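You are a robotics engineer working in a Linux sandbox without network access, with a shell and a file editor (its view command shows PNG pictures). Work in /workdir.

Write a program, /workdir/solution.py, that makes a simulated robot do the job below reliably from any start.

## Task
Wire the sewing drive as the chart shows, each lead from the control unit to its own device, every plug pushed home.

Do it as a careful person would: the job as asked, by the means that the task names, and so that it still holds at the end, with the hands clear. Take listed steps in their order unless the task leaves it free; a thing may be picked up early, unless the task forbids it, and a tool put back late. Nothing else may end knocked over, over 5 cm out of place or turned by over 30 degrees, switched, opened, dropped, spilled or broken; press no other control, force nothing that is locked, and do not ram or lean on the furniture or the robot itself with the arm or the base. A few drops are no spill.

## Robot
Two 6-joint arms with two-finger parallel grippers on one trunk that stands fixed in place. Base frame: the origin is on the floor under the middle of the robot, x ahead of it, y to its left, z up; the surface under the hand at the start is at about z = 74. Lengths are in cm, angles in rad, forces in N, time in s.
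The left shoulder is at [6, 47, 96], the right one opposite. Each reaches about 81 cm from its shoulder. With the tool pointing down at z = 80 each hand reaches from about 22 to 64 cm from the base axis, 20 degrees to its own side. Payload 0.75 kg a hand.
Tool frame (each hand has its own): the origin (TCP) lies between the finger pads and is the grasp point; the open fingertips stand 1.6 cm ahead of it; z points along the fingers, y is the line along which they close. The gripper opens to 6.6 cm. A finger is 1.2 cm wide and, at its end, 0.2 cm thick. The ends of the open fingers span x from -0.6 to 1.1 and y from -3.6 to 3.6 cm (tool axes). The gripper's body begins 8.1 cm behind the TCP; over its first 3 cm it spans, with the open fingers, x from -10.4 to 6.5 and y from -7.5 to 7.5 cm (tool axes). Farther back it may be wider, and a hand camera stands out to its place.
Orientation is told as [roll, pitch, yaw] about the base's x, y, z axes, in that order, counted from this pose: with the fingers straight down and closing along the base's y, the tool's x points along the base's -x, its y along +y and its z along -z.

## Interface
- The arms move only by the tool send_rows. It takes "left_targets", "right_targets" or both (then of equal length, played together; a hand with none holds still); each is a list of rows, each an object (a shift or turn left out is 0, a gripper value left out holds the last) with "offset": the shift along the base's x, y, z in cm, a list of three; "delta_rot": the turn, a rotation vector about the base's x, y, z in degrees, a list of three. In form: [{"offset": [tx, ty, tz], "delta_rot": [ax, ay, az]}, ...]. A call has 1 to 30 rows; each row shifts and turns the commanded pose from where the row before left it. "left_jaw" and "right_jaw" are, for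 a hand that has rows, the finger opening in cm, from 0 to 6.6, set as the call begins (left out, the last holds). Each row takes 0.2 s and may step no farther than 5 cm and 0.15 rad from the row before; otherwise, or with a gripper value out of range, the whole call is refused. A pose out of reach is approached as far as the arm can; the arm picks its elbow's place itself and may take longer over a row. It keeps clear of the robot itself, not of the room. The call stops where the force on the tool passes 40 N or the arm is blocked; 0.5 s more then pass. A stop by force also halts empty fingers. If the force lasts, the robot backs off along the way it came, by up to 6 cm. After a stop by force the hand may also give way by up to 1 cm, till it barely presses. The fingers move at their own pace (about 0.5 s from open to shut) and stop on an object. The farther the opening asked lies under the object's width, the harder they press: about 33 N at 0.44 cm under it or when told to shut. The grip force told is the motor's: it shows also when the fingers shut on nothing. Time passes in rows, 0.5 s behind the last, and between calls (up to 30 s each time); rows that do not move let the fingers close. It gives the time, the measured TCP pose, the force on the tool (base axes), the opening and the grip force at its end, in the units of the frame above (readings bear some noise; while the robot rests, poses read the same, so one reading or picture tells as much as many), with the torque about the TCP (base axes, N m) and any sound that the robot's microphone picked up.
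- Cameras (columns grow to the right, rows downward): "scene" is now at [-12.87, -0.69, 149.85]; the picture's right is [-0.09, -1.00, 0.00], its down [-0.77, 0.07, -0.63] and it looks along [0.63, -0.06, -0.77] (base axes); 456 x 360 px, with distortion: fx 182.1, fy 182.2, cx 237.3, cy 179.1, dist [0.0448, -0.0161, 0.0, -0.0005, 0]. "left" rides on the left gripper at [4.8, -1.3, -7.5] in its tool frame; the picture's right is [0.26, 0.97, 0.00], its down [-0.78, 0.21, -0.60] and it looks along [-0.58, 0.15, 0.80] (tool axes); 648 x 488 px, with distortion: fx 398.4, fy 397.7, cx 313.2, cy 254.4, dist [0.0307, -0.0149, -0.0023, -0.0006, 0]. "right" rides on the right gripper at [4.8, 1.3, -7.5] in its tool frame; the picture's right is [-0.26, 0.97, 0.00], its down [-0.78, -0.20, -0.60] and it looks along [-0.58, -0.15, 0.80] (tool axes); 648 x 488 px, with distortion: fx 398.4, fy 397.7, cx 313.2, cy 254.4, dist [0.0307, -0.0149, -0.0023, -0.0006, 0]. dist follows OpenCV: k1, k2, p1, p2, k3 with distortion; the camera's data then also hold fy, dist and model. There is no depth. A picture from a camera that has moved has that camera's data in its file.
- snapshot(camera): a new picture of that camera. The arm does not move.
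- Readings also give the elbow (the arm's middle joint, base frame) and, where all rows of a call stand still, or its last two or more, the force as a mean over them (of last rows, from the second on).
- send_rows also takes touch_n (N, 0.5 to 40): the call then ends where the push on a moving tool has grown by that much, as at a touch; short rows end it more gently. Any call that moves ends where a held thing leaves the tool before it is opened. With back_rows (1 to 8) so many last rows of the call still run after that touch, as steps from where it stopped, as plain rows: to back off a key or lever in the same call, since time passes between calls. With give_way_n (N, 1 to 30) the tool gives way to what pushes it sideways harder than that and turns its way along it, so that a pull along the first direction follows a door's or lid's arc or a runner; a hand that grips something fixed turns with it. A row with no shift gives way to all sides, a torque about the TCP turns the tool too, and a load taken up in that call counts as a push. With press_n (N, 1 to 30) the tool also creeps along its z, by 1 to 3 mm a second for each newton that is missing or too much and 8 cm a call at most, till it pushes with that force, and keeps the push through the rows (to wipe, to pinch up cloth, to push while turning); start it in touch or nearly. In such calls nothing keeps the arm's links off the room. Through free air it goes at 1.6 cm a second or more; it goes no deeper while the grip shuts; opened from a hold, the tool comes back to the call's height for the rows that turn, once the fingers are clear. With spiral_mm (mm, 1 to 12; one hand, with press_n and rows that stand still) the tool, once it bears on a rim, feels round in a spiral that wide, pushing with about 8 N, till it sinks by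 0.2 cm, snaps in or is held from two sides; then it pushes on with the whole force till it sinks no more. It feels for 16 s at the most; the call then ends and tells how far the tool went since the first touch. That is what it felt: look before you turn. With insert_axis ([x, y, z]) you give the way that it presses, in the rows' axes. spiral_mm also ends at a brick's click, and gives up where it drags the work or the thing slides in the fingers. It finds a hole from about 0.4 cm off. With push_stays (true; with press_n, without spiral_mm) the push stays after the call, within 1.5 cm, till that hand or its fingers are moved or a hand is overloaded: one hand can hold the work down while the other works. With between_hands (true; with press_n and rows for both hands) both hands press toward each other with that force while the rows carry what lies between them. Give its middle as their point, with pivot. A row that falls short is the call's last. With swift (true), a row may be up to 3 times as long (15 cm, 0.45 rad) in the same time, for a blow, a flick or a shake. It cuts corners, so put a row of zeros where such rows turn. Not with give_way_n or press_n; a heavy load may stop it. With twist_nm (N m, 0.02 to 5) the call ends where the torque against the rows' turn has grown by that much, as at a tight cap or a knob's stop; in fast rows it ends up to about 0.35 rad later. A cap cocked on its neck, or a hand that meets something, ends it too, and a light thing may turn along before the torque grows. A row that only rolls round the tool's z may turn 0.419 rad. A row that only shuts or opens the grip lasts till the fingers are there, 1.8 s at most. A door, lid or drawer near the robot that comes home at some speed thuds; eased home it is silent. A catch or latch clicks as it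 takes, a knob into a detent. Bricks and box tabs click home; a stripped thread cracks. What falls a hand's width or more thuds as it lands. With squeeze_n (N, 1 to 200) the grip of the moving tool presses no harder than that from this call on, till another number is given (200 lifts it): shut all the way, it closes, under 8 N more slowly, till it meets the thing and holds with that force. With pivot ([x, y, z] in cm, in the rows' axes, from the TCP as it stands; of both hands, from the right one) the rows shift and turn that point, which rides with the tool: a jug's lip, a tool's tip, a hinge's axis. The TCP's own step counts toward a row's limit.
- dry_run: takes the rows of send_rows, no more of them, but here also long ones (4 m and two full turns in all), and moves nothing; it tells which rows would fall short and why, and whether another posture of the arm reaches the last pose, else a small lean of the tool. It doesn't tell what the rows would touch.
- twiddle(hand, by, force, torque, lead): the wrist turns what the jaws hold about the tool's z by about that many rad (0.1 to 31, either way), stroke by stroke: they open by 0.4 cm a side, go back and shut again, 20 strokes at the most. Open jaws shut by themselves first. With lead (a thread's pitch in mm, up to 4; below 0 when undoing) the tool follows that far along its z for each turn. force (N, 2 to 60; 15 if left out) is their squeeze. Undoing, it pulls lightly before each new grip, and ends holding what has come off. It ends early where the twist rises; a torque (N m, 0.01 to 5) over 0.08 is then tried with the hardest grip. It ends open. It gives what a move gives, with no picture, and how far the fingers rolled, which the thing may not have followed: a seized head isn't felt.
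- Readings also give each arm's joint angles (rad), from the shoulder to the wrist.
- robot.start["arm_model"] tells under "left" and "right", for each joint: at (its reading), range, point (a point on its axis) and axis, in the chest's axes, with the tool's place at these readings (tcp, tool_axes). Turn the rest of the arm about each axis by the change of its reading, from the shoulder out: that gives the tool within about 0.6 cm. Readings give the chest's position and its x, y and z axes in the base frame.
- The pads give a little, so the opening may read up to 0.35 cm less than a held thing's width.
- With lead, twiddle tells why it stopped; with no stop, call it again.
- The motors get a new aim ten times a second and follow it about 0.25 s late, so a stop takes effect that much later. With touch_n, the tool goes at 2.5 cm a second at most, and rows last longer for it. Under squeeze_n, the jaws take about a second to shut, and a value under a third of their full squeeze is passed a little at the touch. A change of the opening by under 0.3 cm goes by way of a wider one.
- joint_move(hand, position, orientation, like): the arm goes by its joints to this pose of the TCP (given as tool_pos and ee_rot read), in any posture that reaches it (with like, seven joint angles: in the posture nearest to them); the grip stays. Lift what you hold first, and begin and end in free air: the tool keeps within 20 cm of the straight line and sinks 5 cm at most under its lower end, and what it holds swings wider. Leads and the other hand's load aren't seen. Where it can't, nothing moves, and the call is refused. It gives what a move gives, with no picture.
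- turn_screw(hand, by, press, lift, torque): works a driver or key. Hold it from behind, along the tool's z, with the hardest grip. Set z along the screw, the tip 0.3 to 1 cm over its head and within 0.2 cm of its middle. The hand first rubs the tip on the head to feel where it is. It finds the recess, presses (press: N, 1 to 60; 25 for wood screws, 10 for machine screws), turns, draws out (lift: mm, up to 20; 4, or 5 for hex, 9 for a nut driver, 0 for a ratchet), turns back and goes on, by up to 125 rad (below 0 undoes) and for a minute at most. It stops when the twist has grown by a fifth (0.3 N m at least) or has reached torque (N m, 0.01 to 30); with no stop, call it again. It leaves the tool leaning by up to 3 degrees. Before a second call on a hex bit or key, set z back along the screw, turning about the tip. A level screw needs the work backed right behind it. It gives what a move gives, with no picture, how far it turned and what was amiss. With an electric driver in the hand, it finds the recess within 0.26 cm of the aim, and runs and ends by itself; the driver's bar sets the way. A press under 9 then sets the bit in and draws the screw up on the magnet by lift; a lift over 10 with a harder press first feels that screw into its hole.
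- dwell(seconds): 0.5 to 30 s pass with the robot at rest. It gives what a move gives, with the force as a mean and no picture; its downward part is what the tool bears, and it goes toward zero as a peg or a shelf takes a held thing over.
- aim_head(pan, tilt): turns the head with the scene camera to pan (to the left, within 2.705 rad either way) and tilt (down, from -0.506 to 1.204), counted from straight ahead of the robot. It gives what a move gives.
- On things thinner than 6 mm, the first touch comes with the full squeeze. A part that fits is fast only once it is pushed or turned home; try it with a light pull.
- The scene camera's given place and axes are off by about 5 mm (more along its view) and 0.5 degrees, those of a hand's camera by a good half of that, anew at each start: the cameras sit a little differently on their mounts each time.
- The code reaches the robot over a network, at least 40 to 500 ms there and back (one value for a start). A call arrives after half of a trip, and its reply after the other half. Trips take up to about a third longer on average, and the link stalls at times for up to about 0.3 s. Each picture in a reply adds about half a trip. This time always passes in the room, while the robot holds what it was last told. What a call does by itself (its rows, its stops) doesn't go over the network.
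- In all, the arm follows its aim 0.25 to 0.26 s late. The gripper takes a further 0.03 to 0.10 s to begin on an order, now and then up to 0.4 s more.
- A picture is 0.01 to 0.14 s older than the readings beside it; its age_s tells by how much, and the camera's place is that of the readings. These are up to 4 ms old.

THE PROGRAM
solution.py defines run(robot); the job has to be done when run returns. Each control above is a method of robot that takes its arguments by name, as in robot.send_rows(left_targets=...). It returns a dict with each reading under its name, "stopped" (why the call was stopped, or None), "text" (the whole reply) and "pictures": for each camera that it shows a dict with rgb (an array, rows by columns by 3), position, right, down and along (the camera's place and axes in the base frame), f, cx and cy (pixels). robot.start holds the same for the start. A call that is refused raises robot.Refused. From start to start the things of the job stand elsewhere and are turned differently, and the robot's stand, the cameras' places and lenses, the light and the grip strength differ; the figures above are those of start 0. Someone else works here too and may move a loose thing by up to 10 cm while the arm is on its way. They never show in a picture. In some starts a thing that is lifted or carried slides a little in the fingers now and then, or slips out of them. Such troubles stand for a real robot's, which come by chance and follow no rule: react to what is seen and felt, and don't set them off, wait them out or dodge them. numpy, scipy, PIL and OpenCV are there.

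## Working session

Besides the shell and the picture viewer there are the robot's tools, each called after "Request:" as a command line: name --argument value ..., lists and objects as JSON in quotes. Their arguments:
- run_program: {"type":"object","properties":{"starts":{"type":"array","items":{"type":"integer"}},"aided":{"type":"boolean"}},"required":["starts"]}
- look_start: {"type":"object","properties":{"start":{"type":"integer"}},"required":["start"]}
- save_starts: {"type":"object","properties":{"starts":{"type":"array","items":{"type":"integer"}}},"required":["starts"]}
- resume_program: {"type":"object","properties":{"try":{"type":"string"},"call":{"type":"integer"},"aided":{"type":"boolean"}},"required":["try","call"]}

Start 0 reads:
t: 0.0
left_tool_pos: [34.69, 6.23, 101.6]
left_ee_rot: [0.016, 0.009, -0.003]
left_wrist_force: [-0.3, 0.3, -0.9]
left_moment: [-0.03, -0.03, 0.0]
left_width: 6.61
left_grip_force: 0.1
left_joint angles: [0.958, 0.532, 0.0, 0.949, 0.0, 1.679, 0.953]
left_elbow: [17.46, 30.33, 118.87]
right_tool_pos: [33.43, -25.09, 105.79]
right_ee_rot: [-0.009, 0.01, 0.001]
right_wrist_force: [-0.2, 0.6, 1.5]
right_moment: [0.0, 0.04, -0.01]
right_width: 6.61
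right_grip_force: 0.2
right_joint angles: [0.674, -0.019, 0.0, 1.602, 0.0, 1.574, 0.672]
right_elbow: [10.04, -43.86, 126.22]
chest position: [0.01, -0.02, 95.99]
chest axes: [[1.0, 0.0004, 0.0], [-0.0004, 1.0, 0.0], [0.0, 0.0, 1.0]]
head pan, tilt: [-0.087, 0.885]
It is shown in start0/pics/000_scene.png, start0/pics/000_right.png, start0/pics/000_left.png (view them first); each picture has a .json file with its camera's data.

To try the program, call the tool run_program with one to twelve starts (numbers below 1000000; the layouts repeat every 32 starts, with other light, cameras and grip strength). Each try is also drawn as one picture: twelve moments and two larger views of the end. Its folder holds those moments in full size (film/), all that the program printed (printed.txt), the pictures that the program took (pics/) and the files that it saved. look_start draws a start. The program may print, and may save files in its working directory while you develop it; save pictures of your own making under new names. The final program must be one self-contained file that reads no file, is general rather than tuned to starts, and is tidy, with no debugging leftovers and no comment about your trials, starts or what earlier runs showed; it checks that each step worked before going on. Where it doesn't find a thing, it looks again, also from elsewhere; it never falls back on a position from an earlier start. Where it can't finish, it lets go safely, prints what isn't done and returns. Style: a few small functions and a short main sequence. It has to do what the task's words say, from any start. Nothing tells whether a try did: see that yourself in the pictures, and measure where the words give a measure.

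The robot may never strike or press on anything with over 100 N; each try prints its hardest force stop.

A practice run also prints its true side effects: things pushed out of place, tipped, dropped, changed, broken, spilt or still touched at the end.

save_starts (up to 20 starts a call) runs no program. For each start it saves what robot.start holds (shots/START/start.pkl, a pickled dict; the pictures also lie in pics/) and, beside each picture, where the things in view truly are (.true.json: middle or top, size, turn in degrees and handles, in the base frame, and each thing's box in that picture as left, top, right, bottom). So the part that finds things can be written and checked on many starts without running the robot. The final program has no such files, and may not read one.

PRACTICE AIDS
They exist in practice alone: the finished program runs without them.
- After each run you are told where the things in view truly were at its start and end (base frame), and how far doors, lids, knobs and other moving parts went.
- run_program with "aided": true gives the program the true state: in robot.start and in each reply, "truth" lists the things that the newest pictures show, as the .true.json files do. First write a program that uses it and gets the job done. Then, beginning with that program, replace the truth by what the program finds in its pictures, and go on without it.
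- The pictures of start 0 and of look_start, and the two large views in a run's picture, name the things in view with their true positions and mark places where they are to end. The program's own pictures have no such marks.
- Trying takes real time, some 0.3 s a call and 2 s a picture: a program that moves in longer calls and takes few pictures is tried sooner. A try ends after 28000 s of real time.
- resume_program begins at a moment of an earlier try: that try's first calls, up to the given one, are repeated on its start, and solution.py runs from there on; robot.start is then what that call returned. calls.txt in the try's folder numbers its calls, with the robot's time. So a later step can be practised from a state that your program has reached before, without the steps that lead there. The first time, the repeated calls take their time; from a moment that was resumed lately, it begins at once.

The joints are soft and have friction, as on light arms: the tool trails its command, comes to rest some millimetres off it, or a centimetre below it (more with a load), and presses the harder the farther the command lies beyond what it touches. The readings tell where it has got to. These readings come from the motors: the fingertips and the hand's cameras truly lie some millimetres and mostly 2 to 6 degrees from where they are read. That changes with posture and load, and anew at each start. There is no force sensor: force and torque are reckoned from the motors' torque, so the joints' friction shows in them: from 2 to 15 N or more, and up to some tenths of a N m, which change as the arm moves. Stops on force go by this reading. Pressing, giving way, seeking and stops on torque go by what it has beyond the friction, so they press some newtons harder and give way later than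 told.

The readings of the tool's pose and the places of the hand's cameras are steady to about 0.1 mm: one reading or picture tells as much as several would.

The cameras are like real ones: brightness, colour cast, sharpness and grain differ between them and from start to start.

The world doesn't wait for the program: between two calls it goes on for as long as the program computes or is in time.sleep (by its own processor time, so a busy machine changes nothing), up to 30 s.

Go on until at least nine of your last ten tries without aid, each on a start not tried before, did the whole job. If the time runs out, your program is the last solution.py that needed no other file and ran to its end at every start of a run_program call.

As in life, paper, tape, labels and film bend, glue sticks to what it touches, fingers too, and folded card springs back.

```bash
cd /workdir; ls -laR . | head -50; cat start0/pics/*.json
```

```text
.:
total 16
drwxr-xr-x  4 agent agent 4096 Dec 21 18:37 .
drwxr-xr-x 22 root  root  4096 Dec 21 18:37 ..
drwxr-xr-x  2 agent agent 4096 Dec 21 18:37 pics
drwxr-xr-x  3 agent agent 4096 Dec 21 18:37 start0

./pics:
total 8
drwxr-xr-x 2 agent agent 4096 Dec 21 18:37 .
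drwxr-xr-x 4 agent agent 4096 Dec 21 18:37 ..

./start0:
total 12
drwxr-xr-x 3 agent agent 4096 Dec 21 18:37 .
drwxr-xr-x 4 agent agent 4096 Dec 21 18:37 ..
drwxr-xr-x 2 agent agent 4096 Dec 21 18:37 pics

./start0/pics:
total 1024
drwxr-xr-x 2 agent agent   4096 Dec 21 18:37 .
drwxr-xr-x 3 agent agent   4096 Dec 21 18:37 ..
-rw-r--r-- 1 agent agent    273 Jan  1  1970 000_left.json
-rw-r--r-- 1 agent agent 411003 Jan  1  1970 000_left.png
-rw-r--r-- 1 agent agent    279 Jan  1  1970 000_right.json
-rw-r--r-- 1 agent agent 398071 Jan  1  1970 000_right.png
-rw-r--r-- 1 agent agent    273 Jan  1  1970 000_scene.json
-rw-r--r-- 1 agent agent 211487 Jan  1  1970 000_scene.png
{"position": [29.93, 4.86, 109.12], "right": [-0.2511, 0.9678, 0.0178], "down": [0.7818, 0.192, 0.5932], "along": [0.5707, 0.1629, -0.8048], "f": 398.4, "cx": 313.2, "cy": 254.4, "fy": 397.7, "dist": [0.0307, -0.0149, -0.0023, -0.0006, 0], "model": "radial", "age_s": 0.03}{"position": [28.65, -23.76, 113.24], "right": [0.2545, 0.9671, -0.0103], "down": [0.7819, -0.1994, 0.5907], "along": [0.5692, -0.1584, -0.8068], "f": 398.4, "cx": 313.2, "cy": 254.4, "fy": 397.7, "dist": [0.0307, -0.0149, -0.0023, -0.0006, 0], "model": "radial", "age_s": 0.033}{"position": [-12.87, -0.69, 149.85], "right": [-0.0876, -0.9962, 0.0], "down": [-0.7708, 0.0678, -0.6334], "along": [0.631, -0.0555, -0.7738], "f": 182.1, "cx": 237.3, "cy": 179.1, "fy": 182.2, "dist": [0.0448, -0.0161, 0.0, -0.0005, 0], "model": "radial", "age_s": 0.029}
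```

View /workdir/start0/pics/000_scene.png

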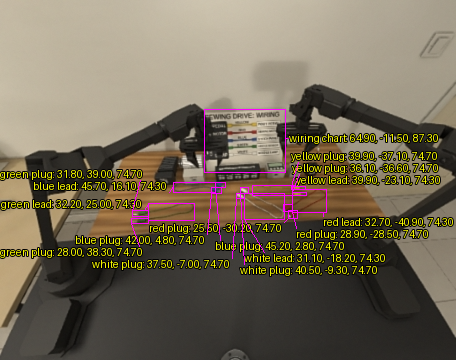

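View /workdir/start0/pics/000_right.png

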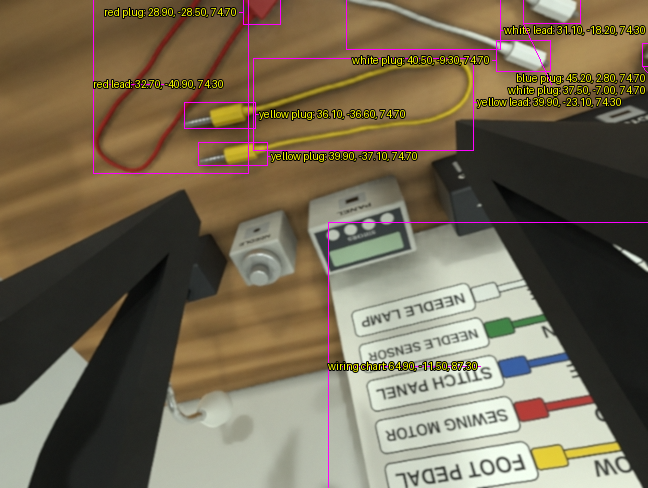

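View /workdir/start0/pics/000_left.png

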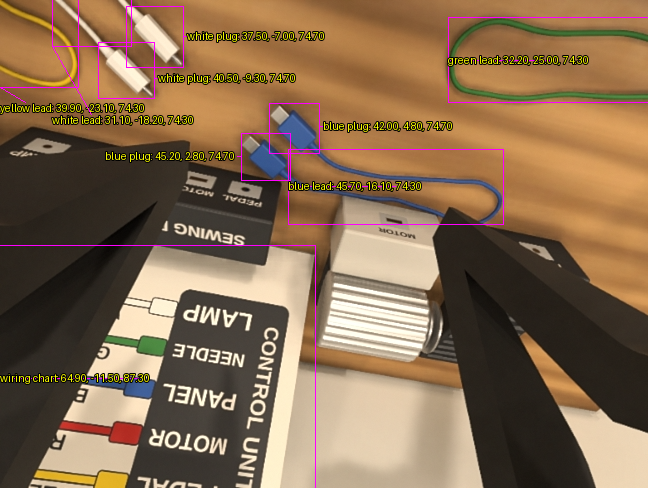

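Request:
save_starts --starts '[0,1,2,3,4,5,6,7,8,9,10,11,12,13,14,15]'

```text
shots/0: start.pkl, pics/000_scene.true.json, pics/000_right.true.json, pics/000_left.true.json
shots/1: start.pkl, pics/000_scene.true.json, pics/000_right.true.json, pics/000_left.true.json
shots/2: start.pkl, pics/000_scene.true.json, pics/000_right.true.json, pics/000_left.true.json
shots/3: start.pkl, pics/000_scene.true.json, pics/000_right.true.json, pics/000_left.true.json
shots/4: start.pkl, pics/000_scene.true.json, pics/000_right.true.json, pics/000_left.true.json
shots/5: start.pkl, pics/000_scene.true.json, pics/000_right.true.json, pics/000_left.true.json
shots/6: start.pkl, pics/000_scene.true.json, pics/000_right.true.json, pics/000_left.true.json
shots/7: start.pkl, pics/000_scene.true.json, pics/000_right.true.json, pics/000_left.true.json
shots/8: start.pkl, pics/000_scene.true.json, pics/000_right.true.json, pics/000_left.true.json
shots/9: start.pkl, pics/000_scene.true.json, pics/000_right.true.json, pics/000_left.true.json
shots/10: start.pkl, pics/000_scene.true.json, pics/000_right.true.json, pics/000_left.true.json
shots/11: start.pkl, pics/000_scene.true.json, pics/000_right.true.json, pics/000_left.true.json
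shots/12: start.pkl, pics/000_scene.true.json, pics/000_right.true.json, pics/000_left.true.json
shots/13: start.pkl, pics/000_scene.true.json, pics/000_right.true.json, pics/000_left.true.json
shots/14: start.pkl, pics/000_scene.true.json, pics/000_right.true.json, pics/000_left.true.json
shots/15: start.pkl, pics/000_scene.true.json, pics/000_right.true.json, pics/000_left.true.json
```

Request:
look_start --start 1

```text
t: 0.0
left_tool_pos: [26.12, 12.49, 109.88]
left_ee_rot: [0.012, 0.007, -0.006]
left_wrist_force: [1.0, -0.1, -0.6]
left_moment: [0.01, 0.03, 0.01]
left_width: 6.61
left_grip_force: 0.2
left_joint angles: [1.044, 0.161, 0.0, 1.236, 0.0, 1.759, 1.038]
left_elbow: [11.13, 37.88, 124.75]
right_tool_pos: [27.72, -7.9, 105.03]
right_ee_rot: [-0.014, 0.007, 0.004]
right_wrist_force: [0.7, 0.4, -0.6]
right_moment: [0.0, -0.03, -0.01]
right_width: 6.61
right_grip_force: 0.0
right_joint angles: [1.065, 0.321, 0.0, 1.169, 0.0, 1.667, 1.059]
right_elbow: [13.51, -33.88, 122.84]
chest position: [0.01, 0.0, 96.0]
chest axes: [[1.0, 0.0, 0.0], [0.0, 1.0, 0.0], [0.0, 0.0, 1.0]]
pictures: runs/002_start1/pics/000_scene.png, runs/002_start1/pics/000_right.png, runs/002_start1/pics/000_left.png
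```

```bash
cd /workdir; ls -R shots/0 runs; cat shots/0/pics/000_scene.true.json; echo; python3 -c "
import pickle
d=pickle.load(open('shots/0/start.pkl','rb'))
for k,v in d.items():
    if k=='pictures':
        for c,p in v.items():
            print(c,{kk:(vv if kk!='rgb' else vv.shape) for kk,vv in p.items()})
    else: print(k,':',v)
"; python3 -V; python3 -c "import cv2,scipy,numpy,PIL;print(cv2.__version__,scipy.__version__,numpy.__version__,PIL.__version__)"; nproc; free -g; pip list 2>/dev/null; fc-list | head -30
```

```text
runs:
002_start1

runs/002_start1:
pics

runs/002_start1/pics:
000_left.json
000_left.png
000_right.json
000_right.png
000_scene.json
000_scene.png

shots/0:
pics
start.pkl

shots/0/pics:
000_left.json
000_left.png
000_left.true.json
000_right.json
000_right.png
000_right.true.json
000_scene.json
000_scene.png
000_scene.true.json
{"time_s": 0.0, "things": [{"name": "yellow lead", "centre": [39.9, -23.1, 74.3], "corners": [[36.6, -33.3, 74.7], [40.3, -33.8, 74.7], [42.7, -14.6, 74.2], [39.4, -14.2, 74.2]], "top_z": 74.7, "box": [252, 185, 292, 195]}, {"name": "yellow plug", "centre": [36.1, -36.6, 74.7], "size": [1.5, 1.5, 7.0], "yaw": 172.0, "tilt": 90, "foot_top_z": [74.0, 75.5], "box": [292, 192, 306, 195]}, {"name": "yellow plug", "centre": [39.9, -37.1, 74.7], "size": [1.5, 1.5, 7.0], "yaw": 172.0, "tilt": 90, "foot_top_z": [74.0, 75.5], "box": [291, 186, 305, 189]}, {"name": "red lead", "centre": [32.7, -40.9, 74.3], "corners": [[26.4, -32.2, 74.7], [34.9, -49.7, 74.2], [38.1, -47.7, 74.2], [29.9, -30.6, 74.7]], "top_z": 74.7, "box": [292, 189, 326, 212]}, {"name": "red plug", "centre": [25.5, -30.2, 74.7], "size": [2.0, 1.4, 4.9], "yaw": 26.0, "tilt": 90, "foot_top_z": [74.0, 75.4], "box": [288, 210, 297, 218]}, {"name": "red plug",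 "centre": [28.9, -28.5, 74.7], "size": [2.0, 1.4, 4.9], "yaw": 25.0, "tilt": 90, "foot_top_z": [74.0, 75.4], "box": [283, 204, 292, 211]}, {"name": "blue lead", "centre": [45.7, 16.1, 74.3], "corners": [[44.1, 25.4, 74.2], [43.3, 6.9, 74.7], [46.5, 4.8, 74.7], [47.0, 25.3, 74.2]], "top_z": 74.7, "box": [173, 182, 215, 192]}, {"name": "blue plug", "centre": [42.0, 4.8, 74.7], "size": [2.0, 1.4, 5.3], "yaw": 147.0, "tilt": 90, "foot_top_z": [74.0, 75.4], "box": [211, 187, 221, 193]}, {"name": "blue plug", "centre": [45.2, 2.8, 74.7], "size": [2.0, 1.4, 5.3], "yaw": 147.0, "tilt": 90, "foot_top_z": [74.0, 75.4], "box": [215, 182, 225, 187]}, {"name": "green lead", "centre": [32.2, 25.0, 74.3], "corners": [[28.6, 35.1, 74.7], [32.1, 15.9, 74.2], [35.3, 16.6, 74.2], [32.3, 35.7, 74.7]], "top_z": 74.7, "box": [148, 203, 194, 220]}, {"name": "green plug", "centre": [28.0, 38.3, 74.7], "size": [1.5, 1.5, 7.0], "yaw": 10.0, "tilt": 90, "foot_top_z": [74.0, 75.5], "box": [131, 218, 148, 223]}, {"name": "green plug", "centre": [31.8, 39.0, 74.7], "size": [1.5, 1.5, 7.0], "yaw": 10.0, "tilt": 90, "foot_top_z": [74.0, 75.5], "box": [132, 210, 148, 216]}, {"name": "white lead", "centre": [31.1, -18.2, 74.3], "corners": [[24.3, -24.2, 74.2], [27.0, -26.1, 74.2], [39.1, -11.1, 74.7], [36.1, -8.8, 74.7]], "top_z": 74.7, "box": [244, 193, 284, 219]}, {"name": "white plug", "centre": [37.5, -7.0, 74.7], "size": [1.5, 1.5, 5.0], "yaw": -38.0, "tilt": 90, "foot_top_z": [74.0, 75.5], "box": [236, 193, 244, 198]}, {"name": "white plug", "centre": [40.5, -9.3, 74.7], "size": [1.5, 1.5, 5.0], "yaw": -38.0, "tilt": 90, "foot_top_z": [74.0, 75.5], "box": [240, 187, 248, 193]}, {"name": "wiring chart", "centre": [64.9, -11.5, 87.3], "size": [42.0, 19.3, 26.5], "yaw": -90.0, "tilt": 0, "foot_top_z":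 [74.0, 100.5], "box": [204, 109, 285, 172]}]}
stopped : None
text : t: 0.0
left_tool_pos: [34.69, 6.23, 101.6]
left_ee_rot: [0.016, 0.009, -0.003]
left_wrist_force: [-0.3, 0.3, -0.9]
left_moment: [-0.03, -0.03, 0.0]
left_width: 6.61
left_grip_force: 0.1
left_joint angles: [0.958, 0.532, 0.0, 0.949, 0.0, 1.679, 0.953]
left_elbow: [17.46, 30.33, 118.87]
right_tool_pos: [33.43, -25.09, 105.79]
right_ee_rot: [-0.009, 0.01, 0.001]
right_wrist_force: [-0.2, 0.6, 1.5]
right_moment: [0.0, 0.04, -0.01]
right_width: 6.61
right_grip_force: 0.2
right_joint angles: [0.674, -0.019, 0.0, 1.602, 0.0, 1.574, 0.672]
right_elbow: [10.04, -43.86, 126.22]
chest position: [0.01, -0.02, 95.99]
chest axes: [[1.0, 0.0004, 0.0], [-0.0004, 1.0, 0.0], [0.0, 0.0, 1.0]]
head pan, tilt: [-0.087, 0.885]
t : 0.0
left_tool_pos : [34.69, 6.23, 101.6]
left_ee_rot : [0.016, 0.009, -0.003]
left_wrist_force : [-0.3, 0.3, -0.9]
left_moment : [-0.03, -0.03, 0.0]
left_width : 6.61
left_grip_force : 0.1
left_joint angles : [0.958, 0.532, 0.0, 0.949, 0.0, 1.679, 0.953]
left_elbow : [17.46, 30.33, 118.87]
right_tool_pos : [33.43, -25.09, 105.79]
right_ee_rot : [-0.009, 0.01, 0.001]
right_wrist_force : [-0.2, 0.6, 1.5]
right_moment : [0.0, 0.04, -0.01]
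right_width : 6.61
right_grip_force : 0.2
right_joint angles : [0.674, -0.019, 0.0, 1.602, 0.0, 1.574, 0.672]
right_elbow : [10.04, -43.86, 126.22]
chest position : [0.01, -0.02, 95.99]
chest axes : [[1.0, 0.0004, 0.0], [-0.0004, 1.0, 0.0], [0.0, 0.0, 1.0]]
head pan, tilt : [-0.087, 0.885]
scene {'position': array([-12.87,  -0.69, 149.85]), 'right': array([-0.0876, -0.9962,  0.    ]), 'down': array([-0.7708,  0.0678, -0.6334]), 'along': array([ 0.631 , -0.0555, -0.7738]), 'f': 182.1, 'cx': 237.3, 'cy': 179.1, 'fy': 182.2, 'dist': array([ 0.0448, -0.0161,  0.    , -0.0005,  0.    ]), 'model': 'radial', 'age_s': 0.029, 'rgb': (360, 456, 3)}
right {'position': array([ 28.65, -23.76, 113.24]), 'right': array([ 0.2545,  0.9671, -0.0103]), 'down': array([ 0.7819, -0.1994,  0.5907]), 'along': array([ 0.5692, -0.1584, -0.8068]), 'f': 398.4, 'cx': 313.2, 'cy': 254.4, 'fy': 397.7, 'dist': array([ 0.0307, -0.0149, -0.0023, -0.0006,  0.    ]), 'model': 'radial', 'age_s': 0.033, 'rgb': (488, 648, 3)}
left {'position': array([ 29.93,   4.86, 109.12]), 'right': array([-0.2511,  0.9678,  0.0178]), 'down': array([0.7818, 0.192 , 0.5932]), 'along': array([ 0.5707,  0.1629, -0.8048]), 'f': 398.4, 'cx': 313.2, 'cy': 254.4, 'fy': 397.7, 'dist': array([ 0.0307, -0.0149, -0.0023, -0.0006,  0.    ]), 'model': 'radial', 'age_s': 0.03, 'rgb': (488, 648, 3)}
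arm_model : {'left': {'at': [0.95801, 0.53145, 0.0, 0.94894, -0.0007, 1.67936, 0.9526], 'range': [[-3.05433, 3.05433], [-1.81514, 1.22173], [0.0, 0.0], [0.03491, 3.10669], [-3.05433, 3.05433], [-1.8326, 2.19911], [-3.05433, 3.05433]], 'point': [[6.0, 47.0, -4.81], [6.0, 47.0, 0.0], [6.0, 47.0, 0.0], [17.7, 30.36, 22.84], [29.15, 14.07, 24.65], [34.88, 5.92, 25.55], [34.78, 6.08, 15.08]], 'axis': [[0.0, 0.0, -1.0], [0.8181, 0.5751, 0.0], [0.0, 0.0, 0.0], [0.8181, 0.5751, 0.0], [-0.5728, 0.8148, -0.0902], [0.818, 0.5752, 0.0007], [0.01, -0.0154, 0.9998]], 'slides': [False, False, False, False, False, False, False], 'tcp': [34.69, 6.23, 5.58], 'tool_axes': [[-0.9999, 0.0045, 0.0092], [0.0046, 0.9999, 0.0153], [-0.0092, 0.0154, -0.9998]]}, 'right': {'at': [0.67422, -0.01972, 0.0, 1.60204, -0.00017, 1.57376, 0.67143], 'range': [[-3.05433, 3.05433], [-1.81514, 1.22173], [0.0, 0.0], [0.03491, 3.10669], [-3.05433, 3.05433], [-1.8326, 2.19911], [-3.05433, 3.05433]], 'point': [[6.0, -47.0, -4.8], [6.0, -47.0, 0.0], [6.0, -47.0, 0.0], [10.19, -43.65, 30.11], [25.81, -31.17, 29.88], [33.62, -24.92, 29.77], [33.5, -25.02, 19.29]], 'axis': [[0.0, 0.0, 1.0], [-0.6243, 0.7811, 0.0], [0.0, 0.0, 0.0], [-0.6243, 0.7811, 0.0], [0.7811, 0.6243, -0.0115], [-0.6243, 0.7811, -0.0002], [-0.0112, -0.0092, -0.9999]], 'slides': [False, False, False, False, False, False, False], 'tcp': [33.41, -25.11, 9.79], 'tool_axes': [[-0.9999, -0.0021, 0.0104], [-0.0022, 1.0, -0.0092], [-0.0104, -0.0092, -0.9999]]}}
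Python 3.13.15
4.12.0 1.16.1 2.3.5 12.3.0
2
               total        used        free      shared  buff/cache   available
Mem:               3           0           3           0           0           3
Swap:              0           0           0bash: fc-list: command not found
```

View /workdir/runs/002_start1/pics/000_scene.png

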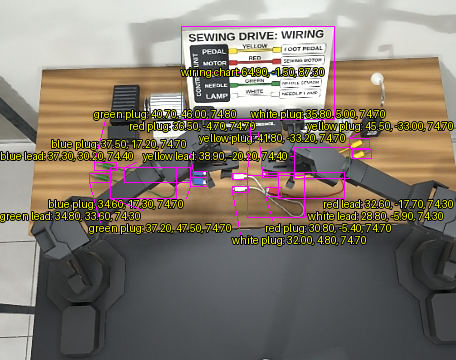

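```bash
mkdir -p /workdir/v; cd /workdir; cat > mont.py <<'E'
import pickle,cv2,numpy as np,sys
def load(s): return pickle.load(open(f'shots/{s}/start.pkl','rb'))
if __name__=='__main__':
    for g in range(4):
        ims=[cv2.resize(load(s)['scene']['rgb'] if 'scene' in load(s) else load(s)['pictures']['scene']['rgb'],(912,720),interpolation=cv2.INTER_CUBIC) for s in range(g*4,g*4+4)]
        m=np.vstack([np.hstack(ims[:2]),np.hstack(ims[2:])])
        cv2.imwrite(f'v/scene{g}.png',m[...,::-1])
    for s in range(16):
        d=load(s); p=d.get('pictures',d)
        print(s,p['scene']['position'],p['scene']['f'],p['scene']['rgb'].shape,p['left']['f'],p['left']['rgb'].shape,d['head pan, tilt'],d['left_tool_pos'],d['right_tool_pos'],d['chest position'])
E
python3 mont.py; python3 -c "
import pickle
print(pickle.load(open('/workdir/shots/0/start.pkl','rb')).keys())"
```

```text
0 [-12.87  -0.69 149.85] 182.1 (360, 456, 3) 398.4 (488, 648, 3) [-0.087, 0.885] [34.69, 6.23, 101.6] [33.43, -25.09, 105.79] [0.01, -0.02, 95.99]
dict_keys(['stopped', 'text', 't', 'left_tool_pos', 'left_ee_rot', 'left_wrist_force', 'left_moment', 'left_width', 'left_grip_force', 'left_joint angles', 'left_elbow', 'right_tool_pos', 'right_ee_rot', 'right_wrist_force', 'right_moment', 'right_width', 'right_grip_force', 'right_joint angles', 'right_elbow', 'chest position', 'chest axes', 'head pan, tilt', 'pictures', 'arm_model'])Traceback (most recent call last):
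  File "/workdir/mont.py", line 10, in <module>
    print(s,p['scene']['position'],p['scene']['f'],p['scene']['rgb'].shape,p['left']['f'],p['left']['rgb'].shape,d['head pan, tilt'],d['left_tool_pos'],d['right_tool_pos'],d['chest position'])
                                                                                                                 ~^^^^^^^^^^^^^^^^^^
KeyError: 'head pan, tilt'
```

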